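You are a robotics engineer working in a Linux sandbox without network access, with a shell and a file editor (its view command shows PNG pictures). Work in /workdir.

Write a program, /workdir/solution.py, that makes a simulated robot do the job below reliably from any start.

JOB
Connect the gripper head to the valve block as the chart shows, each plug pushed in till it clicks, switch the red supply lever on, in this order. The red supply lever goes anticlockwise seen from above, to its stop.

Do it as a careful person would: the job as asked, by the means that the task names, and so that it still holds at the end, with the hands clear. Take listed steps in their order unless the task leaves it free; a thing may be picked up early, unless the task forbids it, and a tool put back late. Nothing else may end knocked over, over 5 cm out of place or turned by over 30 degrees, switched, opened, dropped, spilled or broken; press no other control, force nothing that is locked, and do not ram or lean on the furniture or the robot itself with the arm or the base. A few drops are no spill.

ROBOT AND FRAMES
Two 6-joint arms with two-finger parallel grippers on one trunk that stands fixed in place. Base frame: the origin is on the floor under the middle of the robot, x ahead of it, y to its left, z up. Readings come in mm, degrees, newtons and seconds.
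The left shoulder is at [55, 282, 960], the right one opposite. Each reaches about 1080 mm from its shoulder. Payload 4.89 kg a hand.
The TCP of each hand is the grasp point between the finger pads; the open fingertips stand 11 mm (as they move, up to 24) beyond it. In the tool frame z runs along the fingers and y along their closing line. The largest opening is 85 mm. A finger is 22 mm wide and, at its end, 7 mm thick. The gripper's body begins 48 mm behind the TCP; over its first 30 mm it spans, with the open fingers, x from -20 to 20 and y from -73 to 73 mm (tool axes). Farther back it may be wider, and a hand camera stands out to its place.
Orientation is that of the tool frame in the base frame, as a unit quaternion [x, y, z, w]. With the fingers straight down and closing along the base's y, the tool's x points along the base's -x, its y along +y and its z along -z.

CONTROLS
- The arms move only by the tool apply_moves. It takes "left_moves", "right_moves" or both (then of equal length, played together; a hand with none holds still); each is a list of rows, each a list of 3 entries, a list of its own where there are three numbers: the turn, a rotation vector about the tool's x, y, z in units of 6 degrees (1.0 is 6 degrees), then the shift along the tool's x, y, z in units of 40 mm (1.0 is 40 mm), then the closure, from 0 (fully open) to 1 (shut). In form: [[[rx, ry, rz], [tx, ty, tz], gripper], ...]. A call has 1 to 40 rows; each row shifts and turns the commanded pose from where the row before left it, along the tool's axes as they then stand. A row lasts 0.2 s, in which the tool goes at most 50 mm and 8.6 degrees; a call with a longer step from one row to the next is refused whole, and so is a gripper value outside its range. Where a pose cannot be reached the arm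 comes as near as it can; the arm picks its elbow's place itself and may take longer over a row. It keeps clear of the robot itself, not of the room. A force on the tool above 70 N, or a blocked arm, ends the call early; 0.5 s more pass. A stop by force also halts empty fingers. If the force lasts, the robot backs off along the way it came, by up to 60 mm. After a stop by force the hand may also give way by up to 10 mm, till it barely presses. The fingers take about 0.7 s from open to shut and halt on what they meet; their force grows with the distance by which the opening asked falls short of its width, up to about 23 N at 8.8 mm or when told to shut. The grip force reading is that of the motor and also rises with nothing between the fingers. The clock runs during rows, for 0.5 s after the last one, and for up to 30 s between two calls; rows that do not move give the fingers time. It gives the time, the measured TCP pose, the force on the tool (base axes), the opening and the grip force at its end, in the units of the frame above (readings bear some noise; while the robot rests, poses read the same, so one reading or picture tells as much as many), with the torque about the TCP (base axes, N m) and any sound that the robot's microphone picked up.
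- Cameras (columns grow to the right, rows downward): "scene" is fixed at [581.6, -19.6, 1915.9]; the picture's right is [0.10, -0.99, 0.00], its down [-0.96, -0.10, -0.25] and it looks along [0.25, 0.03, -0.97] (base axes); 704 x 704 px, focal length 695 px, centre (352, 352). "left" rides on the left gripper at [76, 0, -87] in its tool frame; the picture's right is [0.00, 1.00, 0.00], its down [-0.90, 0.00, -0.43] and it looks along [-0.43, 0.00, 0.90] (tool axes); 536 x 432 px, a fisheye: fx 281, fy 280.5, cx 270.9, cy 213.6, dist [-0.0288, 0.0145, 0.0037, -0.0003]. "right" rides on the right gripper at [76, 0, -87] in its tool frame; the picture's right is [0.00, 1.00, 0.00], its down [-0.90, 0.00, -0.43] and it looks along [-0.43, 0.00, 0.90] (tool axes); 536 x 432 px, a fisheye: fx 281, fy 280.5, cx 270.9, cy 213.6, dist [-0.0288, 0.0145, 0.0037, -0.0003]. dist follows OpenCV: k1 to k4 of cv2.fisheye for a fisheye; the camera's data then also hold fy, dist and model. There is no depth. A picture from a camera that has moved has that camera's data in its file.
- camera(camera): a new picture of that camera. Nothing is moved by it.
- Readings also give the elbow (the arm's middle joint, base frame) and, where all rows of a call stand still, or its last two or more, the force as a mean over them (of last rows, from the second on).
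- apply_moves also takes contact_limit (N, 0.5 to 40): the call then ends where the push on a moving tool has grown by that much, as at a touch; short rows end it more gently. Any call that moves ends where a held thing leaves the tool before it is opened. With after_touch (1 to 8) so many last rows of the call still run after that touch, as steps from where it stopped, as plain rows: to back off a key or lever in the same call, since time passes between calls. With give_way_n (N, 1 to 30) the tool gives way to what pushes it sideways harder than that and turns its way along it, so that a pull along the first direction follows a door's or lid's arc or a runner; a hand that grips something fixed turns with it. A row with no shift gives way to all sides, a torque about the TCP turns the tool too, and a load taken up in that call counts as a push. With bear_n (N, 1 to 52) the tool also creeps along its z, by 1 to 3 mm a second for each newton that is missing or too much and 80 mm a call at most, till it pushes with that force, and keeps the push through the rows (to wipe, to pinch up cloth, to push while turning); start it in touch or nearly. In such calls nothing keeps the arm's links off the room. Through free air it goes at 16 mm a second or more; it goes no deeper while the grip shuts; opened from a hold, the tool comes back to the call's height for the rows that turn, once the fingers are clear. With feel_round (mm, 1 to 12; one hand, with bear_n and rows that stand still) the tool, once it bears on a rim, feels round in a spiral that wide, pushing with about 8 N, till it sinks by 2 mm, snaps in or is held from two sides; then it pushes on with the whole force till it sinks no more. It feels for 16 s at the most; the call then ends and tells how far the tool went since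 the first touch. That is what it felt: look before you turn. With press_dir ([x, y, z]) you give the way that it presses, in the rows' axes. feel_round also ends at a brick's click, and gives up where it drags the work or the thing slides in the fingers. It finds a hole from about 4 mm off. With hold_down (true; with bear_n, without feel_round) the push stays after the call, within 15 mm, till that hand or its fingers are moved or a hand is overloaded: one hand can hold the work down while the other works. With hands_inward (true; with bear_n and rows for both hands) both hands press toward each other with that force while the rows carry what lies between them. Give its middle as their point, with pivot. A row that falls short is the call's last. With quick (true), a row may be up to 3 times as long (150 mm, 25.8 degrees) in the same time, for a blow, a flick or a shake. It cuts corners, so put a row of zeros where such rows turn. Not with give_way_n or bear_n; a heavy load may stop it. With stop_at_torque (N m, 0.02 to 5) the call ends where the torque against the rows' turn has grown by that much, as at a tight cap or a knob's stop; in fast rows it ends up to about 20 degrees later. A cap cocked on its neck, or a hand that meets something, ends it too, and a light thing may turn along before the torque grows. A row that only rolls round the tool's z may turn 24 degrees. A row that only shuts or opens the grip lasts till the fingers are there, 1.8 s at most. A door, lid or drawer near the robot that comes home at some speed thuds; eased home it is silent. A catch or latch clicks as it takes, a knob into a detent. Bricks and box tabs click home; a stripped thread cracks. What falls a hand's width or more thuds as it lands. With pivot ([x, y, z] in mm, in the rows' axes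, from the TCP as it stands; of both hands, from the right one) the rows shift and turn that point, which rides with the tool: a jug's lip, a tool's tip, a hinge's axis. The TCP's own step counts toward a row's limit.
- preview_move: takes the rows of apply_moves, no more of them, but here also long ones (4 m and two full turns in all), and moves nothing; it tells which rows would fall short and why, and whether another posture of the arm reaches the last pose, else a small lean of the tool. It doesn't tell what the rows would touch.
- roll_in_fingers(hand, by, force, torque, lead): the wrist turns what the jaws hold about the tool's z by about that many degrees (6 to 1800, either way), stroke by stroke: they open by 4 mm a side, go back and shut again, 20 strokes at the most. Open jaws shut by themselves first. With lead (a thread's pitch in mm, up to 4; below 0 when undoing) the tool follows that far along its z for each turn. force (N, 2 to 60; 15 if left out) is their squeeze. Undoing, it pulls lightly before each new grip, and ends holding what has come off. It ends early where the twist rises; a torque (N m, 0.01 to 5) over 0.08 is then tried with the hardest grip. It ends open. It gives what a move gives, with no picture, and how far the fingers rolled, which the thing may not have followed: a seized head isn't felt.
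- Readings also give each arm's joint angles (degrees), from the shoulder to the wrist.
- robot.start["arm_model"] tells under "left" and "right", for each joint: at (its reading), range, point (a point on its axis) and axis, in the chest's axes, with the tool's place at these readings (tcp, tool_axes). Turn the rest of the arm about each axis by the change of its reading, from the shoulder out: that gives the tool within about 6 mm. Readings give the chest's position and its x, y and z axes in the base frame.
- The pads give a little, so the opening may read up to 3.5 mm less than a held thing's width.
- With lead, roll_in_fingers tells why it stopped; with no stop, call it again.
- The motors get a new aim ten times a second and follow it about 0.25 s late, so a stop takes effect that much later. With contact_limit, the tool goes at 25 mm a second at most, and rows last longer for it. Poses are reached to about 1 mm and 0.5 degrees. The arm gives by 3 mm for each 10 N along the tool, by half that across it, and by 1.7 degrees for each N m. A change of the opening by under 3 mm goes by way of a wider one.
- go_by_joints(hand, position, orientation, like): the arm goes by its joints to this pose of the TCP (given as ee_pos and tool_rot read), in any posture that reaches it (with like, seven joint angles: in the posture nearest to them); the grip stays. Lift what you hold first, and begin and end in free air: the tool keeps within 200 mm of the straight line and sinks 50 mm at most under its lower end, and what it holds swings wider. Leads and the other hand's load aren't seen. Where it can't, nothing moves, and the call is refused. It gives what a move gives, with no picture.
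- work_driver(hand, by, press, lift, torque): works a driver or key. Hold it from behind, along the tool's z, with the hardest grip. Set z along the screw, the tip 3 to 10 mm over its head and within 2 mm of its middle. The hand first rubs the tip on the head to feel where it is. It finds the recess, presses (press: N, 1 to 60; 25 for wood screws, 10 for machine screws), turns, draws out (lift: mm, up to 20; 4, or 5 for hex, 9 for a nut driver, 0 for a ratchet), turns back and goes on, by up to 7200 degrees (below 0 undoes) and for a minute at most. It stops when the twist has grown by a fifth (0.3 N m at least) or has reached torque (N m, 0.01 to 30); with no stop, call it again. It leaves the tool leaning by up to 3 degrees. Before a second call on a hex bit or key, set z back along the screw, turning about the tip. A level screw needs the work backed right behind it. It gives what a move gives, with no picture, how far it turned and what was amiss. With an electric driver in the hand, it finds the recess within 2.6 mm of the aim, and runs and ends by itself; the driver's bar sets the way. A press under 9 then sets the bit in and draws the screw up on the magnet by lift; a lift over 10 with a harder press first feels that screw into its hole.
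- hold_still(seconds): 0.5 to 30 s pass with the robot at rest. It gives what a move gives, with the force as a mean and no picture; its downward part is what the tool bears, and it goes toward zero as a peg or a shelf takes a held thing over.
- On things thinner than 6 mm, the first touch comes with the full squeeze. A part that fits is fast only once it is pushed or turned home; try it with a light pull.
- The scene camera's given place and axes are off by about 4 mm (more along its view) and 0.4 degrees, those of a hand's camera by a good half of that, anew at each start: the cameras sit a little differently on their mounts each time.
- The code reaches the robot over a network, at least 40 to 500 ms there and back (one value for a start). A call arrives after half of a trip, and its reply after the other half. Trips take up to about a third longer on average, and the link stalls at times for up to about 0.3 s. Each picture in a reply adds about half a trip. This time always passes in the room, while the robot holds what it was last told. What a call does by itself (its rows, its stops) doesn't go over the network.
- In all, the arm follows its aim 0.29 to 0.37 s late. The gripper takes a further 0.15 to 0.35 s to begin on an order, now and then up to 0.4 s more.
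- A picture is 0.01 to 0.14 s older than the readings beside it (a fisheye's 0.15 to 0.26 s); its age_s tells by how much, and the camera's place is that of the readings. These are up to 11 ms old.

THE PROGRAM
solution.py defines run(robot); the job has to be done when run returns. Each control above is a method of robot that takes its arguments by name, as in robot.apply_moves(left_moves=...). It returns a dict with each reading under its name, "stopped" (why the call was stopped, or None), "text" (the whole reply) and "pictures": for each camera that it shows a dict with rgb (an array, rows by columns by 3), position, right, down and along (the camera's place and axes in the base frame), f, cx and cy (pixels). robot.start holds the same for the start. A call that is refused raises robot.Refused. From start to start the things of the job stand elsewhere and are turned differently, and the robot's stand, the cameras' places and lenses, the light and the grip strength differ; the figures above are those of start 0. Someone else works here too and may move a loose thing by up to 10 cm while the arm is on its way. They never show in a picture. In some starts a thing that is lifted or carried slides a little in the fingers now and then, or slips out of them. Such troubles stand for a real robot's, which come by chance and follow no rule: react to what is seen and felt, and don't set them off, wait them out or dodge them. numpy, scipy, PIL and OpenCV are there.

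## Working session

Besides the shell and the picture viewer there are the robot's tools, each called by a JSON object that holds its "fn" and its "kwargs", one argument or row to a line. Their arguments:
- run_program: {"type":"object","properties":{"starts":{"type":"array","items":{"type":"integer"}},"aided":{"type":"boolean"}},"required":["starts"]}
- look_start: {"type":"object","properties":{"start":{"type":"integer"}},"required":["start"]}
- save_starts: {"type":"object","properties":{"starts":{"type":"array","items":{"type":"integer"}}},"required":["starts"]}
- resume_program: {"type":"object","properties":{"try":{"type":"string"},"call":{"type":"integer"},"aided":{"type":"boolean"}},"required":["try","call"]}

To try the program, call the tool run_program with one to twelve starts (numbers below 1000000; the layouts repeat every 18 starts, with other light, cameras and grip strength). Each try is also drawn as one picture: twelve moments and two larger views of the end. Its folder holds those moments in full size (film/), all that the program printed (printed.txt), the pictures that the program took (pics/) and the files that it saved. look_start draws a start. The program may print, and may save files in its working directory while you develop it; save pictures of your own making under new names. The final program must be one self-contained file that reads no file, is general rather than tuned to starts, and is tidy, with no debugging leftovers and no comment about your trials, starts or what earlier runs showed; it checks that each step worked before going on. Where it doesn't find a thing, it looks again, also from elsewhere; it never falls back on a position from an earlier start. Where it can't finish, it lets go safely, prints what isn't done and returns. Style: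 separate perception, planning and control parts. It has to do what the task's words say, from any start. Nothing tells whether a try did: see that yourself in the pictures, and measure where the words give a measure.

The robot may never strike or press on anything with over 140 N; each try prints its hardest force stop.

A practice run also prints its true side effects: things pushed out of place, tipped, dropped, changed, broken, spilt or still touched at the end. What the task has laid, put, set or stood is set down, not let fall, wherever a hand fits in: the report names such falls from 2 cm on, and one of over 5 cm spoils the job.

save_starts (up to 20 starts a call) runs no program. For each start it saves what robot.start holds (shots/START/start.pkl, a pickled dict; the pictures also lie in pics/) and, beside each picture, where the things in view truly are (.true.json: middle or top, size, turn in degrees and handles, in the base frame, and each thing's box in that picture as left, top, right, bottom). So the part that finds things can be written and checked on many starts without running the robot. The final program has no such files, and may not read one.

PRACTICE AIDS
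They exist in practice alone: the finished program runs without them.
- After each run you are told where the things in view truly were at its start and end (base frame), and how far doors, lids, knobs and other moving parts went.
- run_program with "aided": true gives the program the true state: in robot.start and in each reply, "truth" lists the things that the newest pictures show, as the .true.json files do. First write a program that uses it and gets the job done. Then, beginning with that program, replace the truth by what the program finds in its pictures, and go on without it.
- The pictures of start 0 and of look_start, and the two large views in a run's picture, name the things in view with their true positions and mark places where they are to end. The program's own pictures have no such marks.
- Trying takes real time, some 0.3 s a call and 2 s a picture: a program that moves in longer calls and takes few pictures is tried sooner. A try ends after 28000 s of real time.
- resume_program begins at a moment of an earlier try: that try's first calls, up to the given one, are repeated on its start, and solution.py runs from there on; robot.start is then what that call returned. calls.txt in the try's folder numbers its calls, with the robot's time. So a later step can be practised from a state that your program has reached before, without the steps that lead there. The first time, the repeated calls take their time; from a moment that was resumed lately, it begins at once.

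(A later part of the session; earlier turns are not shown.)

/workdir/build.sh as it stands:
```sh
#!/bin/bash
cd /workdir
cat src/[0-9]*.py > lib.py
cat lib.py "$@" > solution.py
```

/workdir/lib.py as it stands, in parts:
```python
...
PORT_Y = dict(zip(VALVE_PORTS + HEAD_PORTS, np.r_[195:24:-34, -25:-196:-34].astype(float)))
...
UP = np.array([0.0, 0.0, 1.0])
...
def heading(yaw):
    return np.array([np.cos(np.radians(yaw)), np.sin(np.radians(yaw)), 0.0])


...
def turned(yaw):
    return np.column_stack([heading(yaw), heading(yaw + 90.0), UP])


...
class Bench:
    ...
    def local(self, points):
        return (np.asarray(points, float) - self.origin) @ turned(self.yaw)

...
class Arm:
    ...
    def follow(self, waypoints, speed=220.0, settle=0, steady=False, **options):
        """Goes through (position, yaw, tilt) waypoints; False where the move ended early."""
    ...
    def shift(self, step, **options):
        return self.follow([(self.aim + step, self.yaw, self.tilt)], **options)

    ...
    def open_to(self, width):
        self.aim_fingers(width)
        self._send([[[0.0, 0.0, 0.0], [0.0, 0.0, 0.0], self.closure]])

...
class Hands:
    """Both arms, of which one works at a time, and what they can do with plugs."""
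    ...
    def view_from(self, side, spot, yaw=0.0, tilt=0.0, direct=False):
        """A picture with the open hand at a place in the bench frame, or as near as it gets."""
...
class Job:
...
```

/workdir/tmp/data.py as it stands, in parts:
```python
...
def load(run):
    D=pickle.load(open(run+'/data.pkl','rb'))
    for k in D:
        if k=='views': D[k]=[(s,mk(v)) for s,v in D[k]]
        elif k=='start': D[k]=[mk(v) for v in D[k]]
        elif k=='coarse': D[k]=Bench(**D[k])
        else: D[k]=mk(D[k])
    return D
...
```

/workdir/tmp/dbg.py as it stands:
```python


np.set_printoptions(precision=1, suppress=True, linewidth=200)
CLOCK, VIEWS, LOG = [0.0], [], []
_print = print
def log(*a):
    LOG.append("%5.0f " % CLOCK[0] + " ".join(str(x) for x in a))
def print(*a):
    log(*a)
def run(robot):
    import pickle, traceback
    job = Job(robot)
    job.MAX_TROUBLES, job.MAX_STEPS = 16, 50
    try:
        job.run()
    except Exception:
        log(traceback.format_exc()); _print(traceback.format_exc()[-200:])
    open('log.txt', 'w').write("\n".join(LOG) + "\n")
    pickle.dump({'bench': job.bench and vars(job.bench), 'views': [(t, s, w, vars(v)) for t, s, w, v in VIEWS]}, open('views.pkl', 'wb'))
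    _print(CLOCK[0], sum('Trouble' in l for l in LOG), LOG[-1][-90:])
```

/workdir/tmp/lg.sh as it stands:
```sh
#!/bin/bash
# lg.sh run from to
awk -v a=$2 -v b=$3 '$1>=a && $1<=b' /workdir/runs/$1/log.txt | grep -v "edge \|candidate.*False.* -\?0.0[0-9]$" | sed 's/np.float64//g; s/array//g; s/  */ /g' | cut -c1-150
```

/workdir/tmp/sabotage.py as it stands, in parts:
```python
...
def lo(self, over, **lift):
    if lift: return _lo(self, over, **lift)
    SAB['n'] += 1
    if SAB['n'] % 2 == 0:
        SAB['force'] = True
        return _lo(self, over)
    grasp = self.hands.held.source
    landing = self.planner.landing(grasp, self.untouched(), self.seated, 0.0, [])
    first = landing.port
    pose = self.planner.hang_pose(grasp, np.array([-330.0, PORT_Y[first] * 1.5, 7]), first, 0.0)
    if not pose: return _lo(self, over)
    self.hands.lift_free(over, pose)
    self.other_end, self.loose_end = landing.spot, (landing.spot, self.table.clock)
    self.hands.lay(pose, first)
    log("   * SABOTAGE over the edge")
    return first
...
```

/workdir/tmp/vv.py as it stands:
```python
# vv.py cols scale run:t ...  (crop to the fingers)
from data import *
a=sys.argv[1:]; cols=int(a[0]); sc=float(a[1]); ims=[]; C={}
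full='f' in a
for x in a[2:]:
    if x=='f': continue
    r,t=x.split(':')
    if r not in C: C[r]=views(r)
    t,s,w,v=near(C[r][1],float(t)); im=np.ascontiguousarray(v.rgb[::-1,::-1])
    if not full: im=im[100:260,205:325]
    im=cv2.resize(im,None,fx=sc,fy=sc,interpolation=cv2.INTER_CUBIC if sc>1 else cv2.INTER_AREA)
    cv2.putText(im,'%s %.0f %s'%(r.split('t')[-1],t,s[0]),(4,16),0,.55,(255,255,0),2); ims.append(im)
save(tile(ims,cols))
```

```bash
cd /workdir; tmp/sum.sh 024_start43 | sed 's/SABOTAGE/S/' | cut -c1-200; grep -h "pulled\|Trouble\|snagged" runs/024_start36/log.txt runs/024_start53/log.txt | cut -c1-130; tmp/lg.sh 024_start43 1880 2000
```

```text
== 024_start43
63 Lxl (-61,247) t10 c2.4 cr0.05
  * 110 * S over the edge
 G(0.8,-0.4,p-1.7) [3.5 0. -1.] P13.0/-13.4
  * 172 RETAKE 2
  * 190 pulled True -17.79715772018367 [0.3 0.3 0.3] heard: snapheard: pop
 layD@-105,60:9,31,73/0.1 G(-0.4,-0.4,p-0.2) [3.6 -0. 0.] P13.0/-12.5
257 E2l (-90,87) t10 c0.0 G(1.3,-0.7,p-1.7) [2.8 -0.3 -0.9] P12.5/-14.3
298 Lxl (99,325) t10 c0.0 lay1@-95,-15:54,0,-71/8.2 lay4@-105,285:1,10,76/0.4 G(0.3,-0.4,p-1.5) [3.9 0.1 -0.6] P13.0/-13.5
  * 403 * S forced
  * 404 RETAKE 4
  * 420 pulled True -17.601559664498435 [0.1 0. 0.2] heard: snapheard: pop
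 lay4@-105,285:9,6,74/0.6 G(0.1,-0.1,p-0.8) [2.8 0.5 -0.5] P12.2/-15.2
486 ECl (-91,288) t10 c0.2 G(1.4,0.0,p-2.1) [3.5 0.4 -0.8] P13.5/-13.3
530 Lxl (60,286) t10 c0.0
  * 569 * S over the edge
 G(-0.4,-0.6,p-0.9) [2.9 -0.1 -0.5] P13.2/-15.8
  * 622 RETAKE B
  * 639 pulled True -16.865224636376638 [ 0.8 -0.3 -0.4] heard: pop
 layB@-125,-240:3,1,-81/0.0 G(0.6,-0.3,p-2.6) [3.1 0.3 -1.6] P12.2/-18.1
708 E1l (-126,-238) t10 c0.0 G(-0.8,-0.3,p-2.1) [2.5 -0. -0.6] P12.7/-16.8
768 Lxr (150,-352) t10 c2.0 cr0.04 lay5@-105,-225:-96,128,-156/3.2 lay6@-85,-270:-7,8,-65/0.1 G(1.3,-0.4,p-3.1) [3.2 0.1 -1.3] P13.7/-11.4
  * 864 * S forced
  * 866 RETAKE 6
  * 887 pulled True -18.36226530467504 [-0.2 -0.3 -0.3] heard: snapheard: pop
 lay6@-105,315:-3,-46,75/0.9 G(0.8,-0.5,p-1.6) [2.8 0.1 -1.] P12.8/-15.9
961 EEl (-104,264) t20 c0.8 G(2.5,-0.2,p-1.0) [3.9 -0.2 0.] P13.9/-9.7
1013 Lxr (138,-389) t10 c0.2
  * 1049 * S over the edge
 G(0.8,-0.2,p-2.6) [4.2 0.3 -1.2] P12.7/-9.5
  * 1101 RETAKE F
  * 1122 pulled True -18.069288183409874 [0.7 0.3 0.6] heard: snapheard: pop
 layF@-125,-360:-0,3,-71/0.1 G(0.8,-0.3,p-1.7) [3. 0.2 -0.6] P13.4/-15.1
1188 E5r (-149,-323) t10 c0.0 G(0.1,-0.3,p-3.8) [2.7 0.3 -1.3] P12.8/-14.6
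  * 1252 DRAG right [ 86.6 -264.1 7. ] yaw 48 tilt 20 cost 2.2 to [-103.2 -372. 19. ]
  * 1263 pinched 2.8 [ 0.7 -0.5 0.3]
1305 Lxr (2,-306) t10 c9.0 cr0.14
  * 1320 Trouble: the fingers shut to 20 mm, which is not a plug's width
1341 Lxr (6,-304) t0 c10.1 cr0.14
  * 1354 Trouble: the fingers shut to 20 mm, which is not a plug's width
  * 1378 DRAG right [ -56.4 -382.8 7. ] yaw -170 tilt 10 cost 1.0 to [-141. -361.9 19. ]
  * 1394 pinched 3.0 [-0.2 -0.3 -0.4]
  * 1430 DRAG right [ -51.5 -358. 7. ] yaw -127 tilt 10 cost 1.9 to [ 107.6 -370.7 19. ]
  * 1445 pinched 2.9 [-0.2 -0.3 -0.2]
  * 1486 DRAG right [ 96.6 -364.8 7. ] yaw -115 tilt 0 cost 2.5 to [ -88.4 -280.2 19. ]
  * 1500 pinched 3.8 [-0.2 0.1 0.4]
1538 Lxr (-94,-233) t10 c6.3 layA@-95,-300:12,67,-104/3.9 layA@-105,-315:-3,75,-112/2.1 G(2.7,-0.3,p-2.7) [3.4 0.3 -0.7] P12.6/-15.8
  * 1655 * S forced
  * 1657 RETAKE A
  * 1672 pulled True -18.702022721256533 [ 0.7 -0.2 -0.8] heard: snapheard: pop
 layA@-95,-300:11,64,-101/5.3 layA@-115,-315:5,100,-106/0.6 G(0.6,-0.5,p-1.4) [3.1 0.1 -0.8] P12.7/-12.
1775 E3l (-108,-218) t10 c0.0 G(-1.1,-0.1,p-1.2,d0.033) G(-1.0,-0.3,p-1.3) [2.3 0.4 -0.5] P12.5/-18.6
  * 1840 shoved -0.6490163256244301 [-22.4 1.1 1.6]
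  * 1867 shoved -0.8452716535936347 [-21. 2.3 0.1]
  * 1899 shoved 1.8351266765213836 [-1.7 -0.3 1.6]
  167    pulled True -17.665878576945197 [-0.3  0.2  0.4] heard: pop
  350    pulled True -17.80019066485666 [ 0.1 -0.8  0.2] heard: snapheard: pop
  570    pulled True -18.56681685133454 [-0.1  0.1  0.5] heard: snapheard: pop
  738 Trouble: the plug doesn't go into port C
  929    pulled True -17.407285021286963 [0.4 0.2 0.4] heard: snapheard: pop
 1073 Trouble: the plug doesn't go into port F
 1318    pulled True -17.602411661395685 [-0.5  0.  -0.1] heard: snapheard: pop
 1573    pulled True -17.601428316027874 [-0.3  0.3 -0.2] heard: snapheard: pop
  178    pulled True -18.367121083913293 [ 0.8 -0.7 -0.3] heard: snapheard: pop
  423    pulled True -17.602436136748665 [-0.5 -0.   0.1] heard: snapheard: pop
  710    pulled True -24.989474459403464 [ 0.2  0.  -0.1] heard: snapheard: pop
  747    pulled True -18.467620907662738 [-0.7  1.5  0. ] heard: snapheard: pop
  979    pulled True -18.066436329627027 [ 0.4 -1.  -0.4] heard: snapheard: pop
 1237    pulled True -18.498006787116097 [0.  0.  0.5] heard: snapheard: pop
 1531    pulled True -17.499965466469686 [-0.3  0.3 -0.4] heard: snapheard: pop
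 1676    pulled True -24.938173413564517 [ 0.1 -0.9  0. ] heard: pop
 1731 Trouble: port B is empty
 1762    pulled True -20.75257787349902 [0.1 0.  0. ] heard: snapheard: pop
 1766 Trouble: the plug has slid too far in the fingers
 1944    pulled True -18.30172129091554 [-0.2 -0.6  0.8] heard: snapheard: pop
 1887 ports A 0.5 1.1 3 0.03; B 0.3 0.2 -0 0.04; C 0.5 0.0 -0 0.03; D 0.5 0.1 -0 0.04; E -6.3 1.5 -5 0.03; F 0.8 0.3 -2 0.03;
 1899 STOP stopped in row 14 (right hand): the force on the tool changed by as much as was asked; the commanded pose now 
 1899 shoved 1.8351266765213836 [-1.7 -0.3 1.6] 
 1920 lever at -88.0
 1931 lever [ 45.6 21.4 133.9] [-2.1 -2.8 1. ] 
 1936 STOP stopped in row 23 (left hand): the force on the tool changed by as much as was asked; the commanded pose now l
 1936 lever [ 52.2 34.2 133.6] [ 0.4 -1.9 0.1] heard: click
 1940 lever at 0.0
 1945 Done: all leads are connected and the supply is on.
```

```bash
cd /workdir; tmp/lg.sh 024_start43 1775 1900 | grep "ports\|shoved\|STOP\|Port" | cut -c1-160; tmp/lg.sh 024_start36 640 740 | grep "gauge\|probe\|END\|LEAD\|laid" | cut -c1-120;  tmp/lg.sh 024_start53 1640 1770 | grep -v "above\|lowered\|cand" | cut -c1-140; cd tmp; python vv.py 4 0.62 f 024_start43:1540 024_start43:1590 024_start43:1770 024_start43:1822 024_start43:1850 024_start43:1887 024_start36:690 024_start36:1020
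```

```text
 1826 Port 3: the plug is home.
 1828 ports 1 -2.2 -0.4 -0 0.04; 2 0.4 0.0 1 0.04; 3 -5.4 0.2 0 0.03; 4 0.7 -0.3 -0 0.03; 5 0.7 0.0 -0 0.02; 6 -0.9 -0.0 -2 0.03;
 1840 shoved -0.6490163256244301 [-22.4 1.1 1.6] 
 1867 shoved -0.8452716535936347 [-21. 2.3 0.1] 
 1887 ports A 0.5 1.1 3 0.03; B 0.3 0.2 -0 0.04; C 0.5 0.0 -0 0.03; D 0.5 0.1 -0 0.04; E -6.3 1.5 -5 0.03; F 0.8 0.3 -2 0.03;
 1899 STOP stopped in row 14 (right hand): the force on the tool changed by as much as was asked; the commanded pose now 
 1899 shoved 1.8351266765213836 [-1.7 -0.3 1.6] 
 645 laid [-105. 300. 7.] (([-0.7, 2.8, 0. ]), 74) 3.1 for 4
 648 gauge (([ 0.1, -0.5]), (-0.5), (0.006)) 13.8
 657 probe 0.0 0.0 tip [ 3.6 0.1 -0.6] [-5.2 -0.8 -1.9] tilt 11
 677 END C left [-100.8 291.9 7. ] yaw 22 tilt 10 twist 0 cost 5.5
 694 gauge (([ 3.7, -0.4]), (13.8), (0.008)) 13.5
 703 probe 0.0 0.0 tip [ 3.9 -0.5 0.2] [-2.9 -0.1 0.8] tilt 0
 710 gauge (([-0.8, -0.2]), (0.8), (0.029)) 13.5
 711 gauge (([-0.7, 0.1]), (1.3), (0.011)) 13.5
 721 probe 0.0 0.0 tip [3.7 1. 0.3] [-3.7 0.6 -0.1] tilt 0
 728 gauge (([ 0.1, -0.1]), (-0.2), (0.024)) 13.7
 733 probe 0.0 0.0 tip [ 3.7 -0.2 0.7] [-0.8 -0.2 0.4] tilt 0
 1650 STOP stopped in row 12 (right hand): the force on the tool changed by as much as was asked; the commanded pose now 
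 1650 shoved 4.2130247819211775 [-2.5 -0.3 0.6] 
 1665 ports A -6.1 0.2 4 0.03; B -3.1 0.2 -0 0.03; C -0.9 -0.2 0 0.04; D -3.5 -0.0 -1 0.03; E 0.3 -0.3 -1 0.03; F -1.5 -0.2 -2 0.03;
 1672 shut 13.5 [-0.6 -1.5 0.1]
 1676 pulled True -24.938173413564517 [ 0.1 -0.9 0. ] heard: pop
 1678 gauge (([-0.3, 0.5]), (1.0), (0.003)) 13.5
 1688 probe 0.0 0.0 tip [2.5 0.4 0.3] [-3.9 0.3 0.5] tilt 9
 1691 pushed depth 11.0 [-20.6 -0.1 6.1] heard: snap
 1715 shoved -7.850755861182947 [-0.5 0.2 0.2] 
 1729 ports A -0.5 0.9 3 0.03; B -1.7 -0.3 1 1.00; C -1.1 0.2 0 0.04; D -3.6 0.5 -1 0.03; E 0.3 0.1 -1 0.03; F -1.5 0.1 -1 0.03;
 1731 Trouble: port B is empty
 1741 RETAKE 1
 1751 ports 1 -2.7 -0.7 1 0.03; 2 0.2 -0.2 0 0.03; 3 0.1 -0.1 0 0.03; 4 0.4 -0.3 -0 0.03; 5 0.2 -0.2 0 0.03; 6 0.8 -1.1 0 0.02;
 1758 shut 14.0 [ 0. 2.8 -0.2]
 1762 pulled True -20.75257787349902 [0.1 0. 0. ] heard: snapheard: pop
 1764 gauge (([-6.6, 0.5]), (24.9), (0.033)) 14.0
 1766 gauge (([-6.3, 0.6]), (26.1), (0.01)) 14.0
 1766 Trouble: the plug has slid too far in the fingers
```

View /workdir/tmp/z.png

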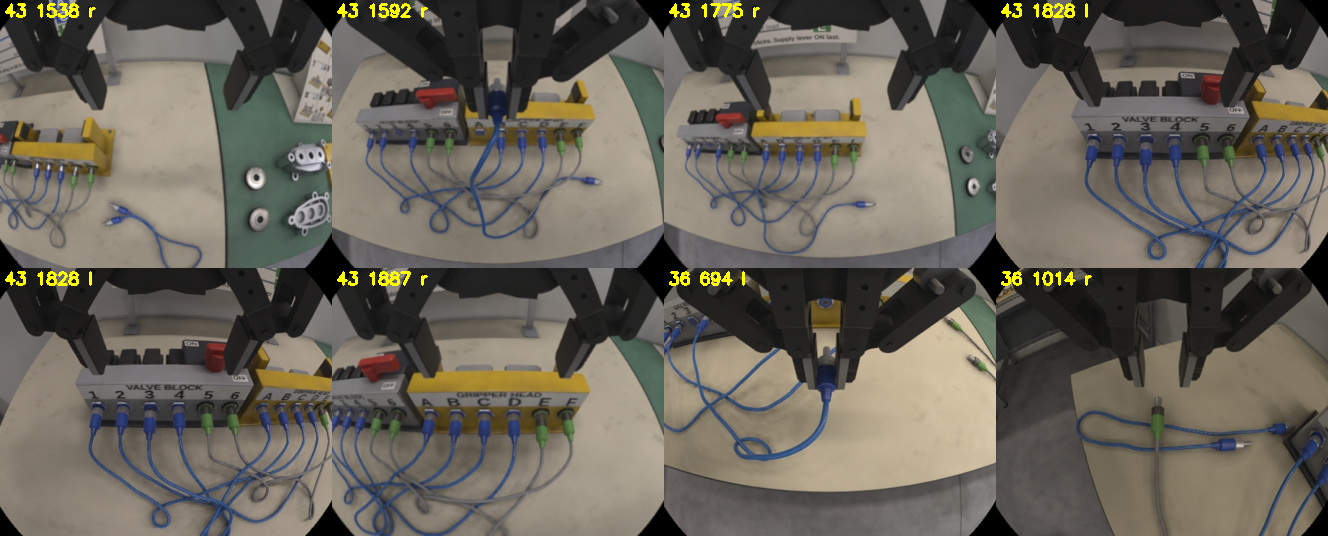

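```bash
cd /workdir; tmp/lg.sh 024_start43 1795 1828 | cut -c1-130; for r in 018 022 024; do for f in runs/${r}_*/log.txt; do python3 - $f <<'E'
import re,sys
o=[]
for l in open(sys.argv[1]):
    if 'ports' in l and ';' in l:
        o+=['%s:%s%+.1f'%(l.split()[0],a,float(b)) for a,b,c in re.findall(r'(\w) (-?[\d.]+) -?[\d.]+ -?\d+ ([\d.]+);',l) if float(b)<-0.7 and float(c)<0.2]
if o: print(sys.argv[1].split('/')[1],*o)
E
done; done; grep -h "Port\|pushed\|RETAKE" runs/024_start53/log.txt | cut -c1-80 | paste - - | cut -c1-130 | head -30
```

```text
 1800 gauge (([-1.1, -0.1]), (-1.2), (0.033)) 14.1
 1802 gauge (([-1. , -0.3]), (-1.3), (0.004)) 14.1
 1810 probe 0.0 0.0 tip [ 2.3 0.4 -0.5] [-2.3 2.2 3.2] tilt 11
 1813 pushed depth 12.5 [-18.6 4.4 4.4] heard: snap
 1826 Port 3: the plug is home.
 1828 ports 1 -2.2 -0.4 -0 0.04; 2 0.4 0.0 1 0.04; 3 -5.4 0.2 0 0.03; 4 0.7 -0.3 -0 0.03; 5 0.7 0.0 -0 0.02; 6 -0.9 -0.0 -2 0.03;
018_start35 1419:2-1.9
022_start51 888:A-0.9
024_start36 1563:B-2.6 1693:B-2.3 1727:1-0.8 1727:5-1.2
024_start43 876:1-2.3 1110:E-6.1 1660:E-6.2 1828:1-2.2 1828:3-5.4 1828:6-0.9 1887:E-6.3
024_start53 697:5-5.9 1226:A-6.8 1226:C-0.9 1226:D-3.5 1226:F-1.5 1520:A-7.2 1520:B-3.4 1520:C-1.1 1520:D-3.6 1520:F-1.7 1639:A-7.6 1639:B-3.2 1639:C-0.9 1639:D-3.6 1639:F-1.4 1665:A-6.1 1665:B-3.1 1665:C-0.9 1665:D-3.5 1665:F-1.5 1729:C-1.1 1729:D-3.6 1729:F-1.5 1751:1-2.7 2060:C-1.0 2060:D-3.7 2060:F-1.5
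  115    pushed depth 13.0 [-15.1  -0.7   2.9] heard: snap	  126 Port C: the plug is home.
  156 RETAKE C	  232    pushed depth 12.7 [-16.1   1.4   2.7] heard: snap
  244 Port 4: the plug is home.	  271    pushed depth 12.2 [-14.5   0.8   1.3] heard: snap
  283 Port C: the plug is home.	  394    pushed depth 13.6 [-9.   3.4 -2.5] heard: snap
  405 Port 2: the plug is home.	  407 RETAKE 2
  538    pushed depth 12.4 [-15.6  -2.3  -3.2] heard: snap	  549 Port 2: the plug is home.
  586    pushed depth 12.3 [-16.4   1.4   0.4] heard: snap	  598 Port D: the plug is home.
  654    pushed depth 13.8 [-11.9  -0.4  -1.9] heard: snap	  666 Port 5: the plug is home.
  695 RETAKE 5	  725    pushed depth 12.7 [-13.    4.3   0.8] heard: snap
  809    pushed depth 12.9 [-15.    4.2   4.5] heard: snap	  820 Port 5: the plug is home.
  876    pushed depth 13.4 [-9.2 -1.1 -3.1] heard: snap	  889 Port F: the plug is home.
  950    pushed depth 13.3 [-14.5   4.7   2. ] heard: snap	  962 Port 3: the plug is home.
  963 RETAKE 3	 1036    pushed depth 12.7 [-11.8   2.2   1.8] heard: snap
 1048 Port 3: the plug is home.	 1083    pushed depth 12.6 [-13.   -3.    0.5] heard: snap
 1095 Port A: the plug is home.	 1187    pushed depth 16.4 [-11.4   2.6   1.6] heard: snap
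 1198 Port B: the plug is home.	 1222 RETAKE B
 1293    pushed depth 12.5 [-15.7  -0.9  -0.4] heard: snap	 1306 Port B: the plug is home.
 1337    pushed depth 12.0 [-17.9  -2.7   0.8] heard: snap	 1350 Port 1: the plug is home.
 1503    pushed depth 13.5 [-12.5   3.2   1.8] heard: snap	 1516 Port E: the plug is home.
 1517 RETAKE E	 1583    pushed depth 12.6 [-15.5  -0.4  -0.2] heard: snap
 1595 Port E: the plug is home.	 1625    pushed depth 12.9 [-14.   -0.4   1.9] heard: snap
 1637 Port 6: the plug is home.	 1691    pushed depth 11.0 [-20.6  -0.1   6.1] heard: snap
 1741 RETAKE 1	 1887    pushed depth 14.4 [-16.6  -0.1   0.7] heard: snap
 1899 Port 1: the plug is home.	 1923 RETAKE 1
 1996    pushed depth 11.8 [-17.3   2.4   3.1] heard: snap	 2007 Port 1: the plug is home.
 2047    pushed depth 13.0 [-14.4   1.1  -1.5] heard: snap	 2059 Port B: the plug is home.
```

```bash
cd /workdir; ls shots | head -3; python3 -c "
import json,glob
f=glob.glob('/workdir/shots/*/pics/*scene.true.json')+glob.glob('/workdir/shots/*/*scene.true.json')+glob.glob('/workdir/pics/*scene.true.json')
print(f[0]); print(str(json.load(open(f[0])))[:600])"
cat > tmp/stage.py <<'E'

def truth_x(hands, name):
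    r = hands.arm.robot.camera(camera=hands.arm.side)
    port = hands.bench.port(name)
    c = [np.array(t['middle'], float) for t in r['truth'] if 'middle' in t and ('coupling' in str(t) or 'plug' in str(t))]
    c = [hands.bench.local(p) for p in c if np.linalg.norm(p - port) < 25]
    return '%.1f' % (c[0][0] + 12) if c else '?'
def leave(self, name):
    arm = self.arm
    out = [truth_x(self, name), arm.force @ turned(self.bench.yaw)]
    self.held, arm.guard = None, {}
    arm.follow([(arm.position - 1.0 * heading(self.bench.yaw), arm.yaw, arm.tilt)], speed=30.0)
    out += ['back', truth_x(self, name), arm.force @ turned(self.bench.yaw)]
    arm.open_to(24.0)
    out += ['open', truth_x(self, name), arm.width]
    p0 = self.bench.local(arm.position)
    arm.shift(205 * UP, speed=25.0, contact_limit=5.0)
    out += ['up', self.bench.local(arm.position) - p0]
    self.view_from(arm.side, (-40, PORT_Y[name], 190), 0, 10)
    out += [truth_x(self, name), arm.heard]
    log('STAGE', name, *out)
    return True
Hands.leave_in = leave
_step = Job.step
def st(self):
    if len(self.seated) >= 8: self.lever_on = True
    else: _step(self)
Job.step = st
E
./build.sh tmp/dbg.py tmp/stage.py
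```

```text
0
1
10
/workdir/shots/3/pics/000_scene.true.json
{'time_s': 0.0, 'things': [{'name': 'blue air line', 'centre': [781.0, 386.0, 733.0], 'corners': [[688.0, 400.0, 732.0], [689.0, 376.0, 732.0], [913.0, 390.0, 737.0], [913.0, 390.0, 737.0]], 'top_z': 737.0, 'box': [98, 459, 147, 557]}, {'name': 'air coupling', 'centre': [935.0, 388.0, 737.0], 'size': [14.0, 14.0, 48.0], 'yaw': -94.0, 'tilt': 90, 'foot_top_z': [730.0, 744.0], 'box': [90, 431, 102, 460]}, {'name': 'air coupling', 'centre': [863.0, 362.0, 737.0], 'size': [14.0, 14.0, 48.0], 'yaw': -94.0, 'tilt': 90, 'foot_top_z': [730.0, 744.0], 'box': [120, 466, 132, 495]}, {'name': 'blue air li
```

```bash
cd /workdir; python3 - <<'E'
s=open('tmp/stage.py').read()
s=s.replace("""[np.array(t['middle'], float) for t in r['truth'] if 'middle' in t and ('coupling' in str(t) or 'plug' in str(t))]""","""[np.array(t['centre'], float) for t in (r['truth']['things'] if isinstance(r['truth'], dict) else r['truth']) if 'centre' in t and ('coupling' in t['name'] or 'plug' in t['name'])]""")
open('tmp/stage.py','w').write(s)
E
./build.sh tmp/dbg.py tmp/stage.py
```

```text
(no output)
```

{"fn": "run_program", "kwargs": {
  "starts": [53],
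  "aided": true
}}

```text
start 53: the program ran to its end; ended at 530 s after 259 calls; force stops 0; side effects: none; picture: runs/025_start53/film.png
truly, at the start (base frame, mm): blue air line middle [938.0, 134.0, 733.0]; air coupling middle [1087.0, 154.0, 737.0], turned -79.0 degrees; air coupling middle [1024.0, 110.0, 737.0], turned -79.0 degrees; blue air line middle [711.0, 192.0, 733.0]; air coupling middle [862.0, 222.0, 737.0], turned -83.0 degrees; air coupling middle [796.0, 183.0, 737.0], turned -83.0 degrees; blue air line middle [736.0, 8.0, 733.0]; air coupling middle [857.0, 103.0, 737.0], turned -57.0 degrees; air coupling middle [816.0, 39.0, 737.0], turned -57.0 degrees; blue air line middle [700.0, -367.0, 733.0]; air coupling middle [761.0, -308.0, 737.0], turned -59.0 degrees; air coupling middle [837.0, -299.0, 737.0], turned -59.0 degrees; grey sensor lead middle [925.0, -354.0, 735.0]; sensor plug middle [1005.0, -303.0, 737.0], turned -119.0 degrees; sensor plug middle [1051.0, -364.0, 737.0], turned -119.0 degrees; grey sensor lead middle [770.0, -523.0, 733.0]
truly, at the end (base frame, mm): blue air line middle [938.0, 132.0, 733.0]; air coupling middle [1087.0, 154.0, 737.0], turned -79.0 degrees; air coupling middle [1024.0, 110.0, 737.0], turned -79.0 degrees; blue air line middle [781.0, -123.0, 760.0]; air coupling middle [849.0, 30.0, 775.0], turned -88.0 degrees; air coupling middle [852.0, -257.0, 775.0], turned -90.0 degrees; blue air line middle [744.0, -104.0, 749.0]; air coupling middle [852.0, -3.0, 774.0], turned -90.0 degrees; air coupling middle [852.0, -155.0, 775.0], turned -90.0 degrees; blue air line middle [770.0, -148.0, 752.0]; air coupling middle [852.0, -223.0, 775.0], turned -90.0 degrees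; air coupling middle [852.0, -37.0, 775.0], turned -90.0 degrees; grey sensor lead middle [925.0, -354.0, 735.0]; sensor plug middle [1005.0, -303.0, 737.0], turned -119.0 degrees; sensor plug middle [1051.0, -364.0, 737.0], turned -119.0 degrees; grey sensor lead middle [756.0, -205.0, 766.0]
529.7 0   530 Done: all leads are connected and the supply is on.
```

```bash
cd /workdir; grep -h "STAGE\|pushed\|Trouble" runs/025_start53/log.txt | cut -c1-200
```

```text
   98    pushed depth 13.2 [-12.9   1.7  -1. ] heard: snap
  114 STAGE C 1.3 [-12.9   1.7  -1. ] back 1.3 [ 4.2  2.  -4.5] open 1.3 24.5 up [  1.2  -0.8 207. ] 1.3 heard: snap
  142    pushed depth 12.8 [-8.9 -1.3  0.5] heard: snap
  158 STAGE 4 1.0 [-8.9 -1.3  0.5] back 1.0 [-3.2 -0.2 -2.2] open 1.0 23.5 up [  1.8  -0.9 207.8] 1.0 heard: snap
  231    pushed depth 12.9 [-13.    4.1   1.4] heard: snap
  247 STAGE A 1.2 [-13.    4.1   1.4] back 1.2 [ 3.3  2.  -1.8] open 1.2 24.5 up [-16.8  10.1 205.3] 1.2 heard: snap
  278    pushed depth 12.8 [-13.7   2.7   0.6] heard: snap
  294 STAGE 3 1.0 [-13.7   2.7   0.6] back 1.0 [ 9.1 -0.6 -4.2] open 1.0 23.5 up [ -4.5  -0.8 206.2] 1.0 heard: snap
  344    pushed depth 13.7 [-9.1  3.3 -2.3] heard: snap
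  359 STAGE 2 0.9 [-9.1  3.3 -2.3] back -2.1 [ 9.6  0.7 -6.2] open -2.1 24.7 up [ -2.5  -1.  209.5] -2.1 heard: snap
  395    pushed depth 13.3 [-9.6  1.2 -3. ] heard: snap
  410 STAGE D 1.3 [-9.6  1.2 -3. ] back 1.3 [-2.5  4.5 -4.3] open 1.3 24.5 up [  2.4  -1.3 207.2] 1.3 heard: snap
  467    pushed depth 13.9 [-14.4  -1.5   3. ] heard: snap
  482 STAGE 5 ? [-14.4  -1.5   3. ] back ? [-0.3  0.2 -0.1] open ? 24.5 up [ -2.6  -0.  204.4] ? heard: snap
  510    pushed depth 13.9 [-9.6  1.6 -4. ] heard: snap
  525 STAGE F ? [-9.6  1.6 -4. ] back ? [ 5.9  0.4 -2.7] open ? 24.5 up [ -4.3  -0.4 205.9] ? heard: snap
```

```bash
cd /workdir; tmp/lg.sh 024_start36 677 740 | cut -c1-130; tmp/lg.sh 024_start36 1005 1075 | cut -c1-130 | grep -v STOP; cd tmp; python vv.py 6 1.7 024_start36:694 024_start36:706 024_start36:710 024_start36:724 024_start36:1027 024_start36:1042
```

```text
 677 candidate [-100.8 291.9 7. ] 22 True [ True True False] 1.99
 677 candidate [ 0.7 234.5 7. ] -26 False [False True True] -0.93
 677 candidate [-72.8 245.7 7. ] -31 True [ True False True] 1.70
 677 END C left [-100.8 291.9 7. ] yaw 22 tilt 10 twist 0 cost 5.5
 681 hover (([1.1, 0.5, 0. ]), -1, (0.04)) (np.float32(4.7), 0.0)
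 681 crowding 0.03
 684 above [-4.2 -0.8 4.6] [-0.1 0. 0. ]
 686 STOP stopped in row 6 (left hand): the force on the tool changed by as much as was asked; the commanded pose now li
 686 lowered [ 0.5 -1.3 2.4] [-0.4 -0.3 3. ] stopped in row 6 (left hand): the force on the tool changed by as much as was asked; 
 688 shut 14.1 [0.4 0.2 3. ]
 694 gauge (([ 3.7, -0.4]), (13.8), (0.008)) 13.5
 703 probe 0.0 0.0 tip [ 3.9 -0.5 0.2] [-2.9 -0.1 0.8] tilt 0
 705 STOP stopped in row 7 (left hand): the force on the tool changed by as much as was asked; the commanded pose now li
 705 pushed depth 4.3 [-1.3 0.4 0.3] 
 705 seen [-1.1 -0.3 0. ] 4.32029096560264
 710 gauge (([-0.8, -0.2]), (0.8), (0.029)) 13.5
 711 gauge (([-0.7, 0.1]), (1.3), (0.011)) 13.5
 721 probe 0.0 0.0 tip [3.7 1. 0.3] [-3.7 0.6 -0.1] tilt 0
 723 STOP stopped in row 7 (left hand): the force on the tool changed by as much as was asked; the commanded pose now li
 723 pushed depth 3.6 [-3.5 0. 0.4] 
 723 seen [-0.7 -0.3 0. ] 3.629512511302033
 728 gauge (([ 0.1, -0.1]), (-0.2), (0.024)) 13.7
 733 probe 0.0 0.0 tip [ 3.7 -0.2 0.7] [-0.8 -0.2 0.4] tilt 0
 735 STOP stopped in row 8 (left hand): the force on the tool changed by as much as was asked; the commanded pose now li
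 735 pushed depth 3.8 [-3.1 0.3 -0.7] 
 735 seen [-1. -0.4 0. ] 3.8139750446801206
 738 Trouble: the plug doesn't go into port C
 1008 ended early: [ 317.5 424.6 1143.4] [ 330. 430. 1150.]
 1014 hover (([0.8, 2.8, 0. ]), 0, (0.03)) (np.float32(3.5), 0.0)
 1014 crowding 0.00
 1016 above [2.2 3.1 2.1] [-0.1 0.2 -0.1]
 1018 lowered [ 1.8 -0.4 1.7] [-1.2 -2.5 7.6] None
 1025 shut 13.8 [ 2. -2.3 14.5]
 1032 gauge (([ 3.5, -0.4]), (11.7), (0.01)) 13.8
 1041 probe 0.0 0.0 tip [ 3.4 1.1 -0.3] [0.7 0.6 0.7] tilt 0
 1043 pushed depth 4.1 [-1.9 0.8 0. ] 
 1043 seen [-0.5 -0.5 0. ] 4.1086667195559885
 1048 gauge (([-0.5, -0.3]), (0.7), (0.024)) 13.8
 1054 probe 0.0 0.0 tip [ 3.4 -0.2 0.9] [-0.4 -0.8 0.1] tilt 0
 1056 pushed depth 3.6 [-1.5 0. -0.7] 
 1056 seen [-0.1 -0.1 0. ] 3.5823836001881477
 1060 gauge (([-0.1, 0.1]), (0.7), (0.012)) 13.8
 1068 probe 0.0 0.0 tip [ 2.9 -0.7 -0.5] [-0.1 -0.7 -0.5] tilt 0
 1070 pushed depth 3.7 [-2. -0.2 -1.2] 
 1070 seen [-0.5 -0. 0. ] 3.6957380026848674
 1073 Trouble: the plug doesn't go into port F
```

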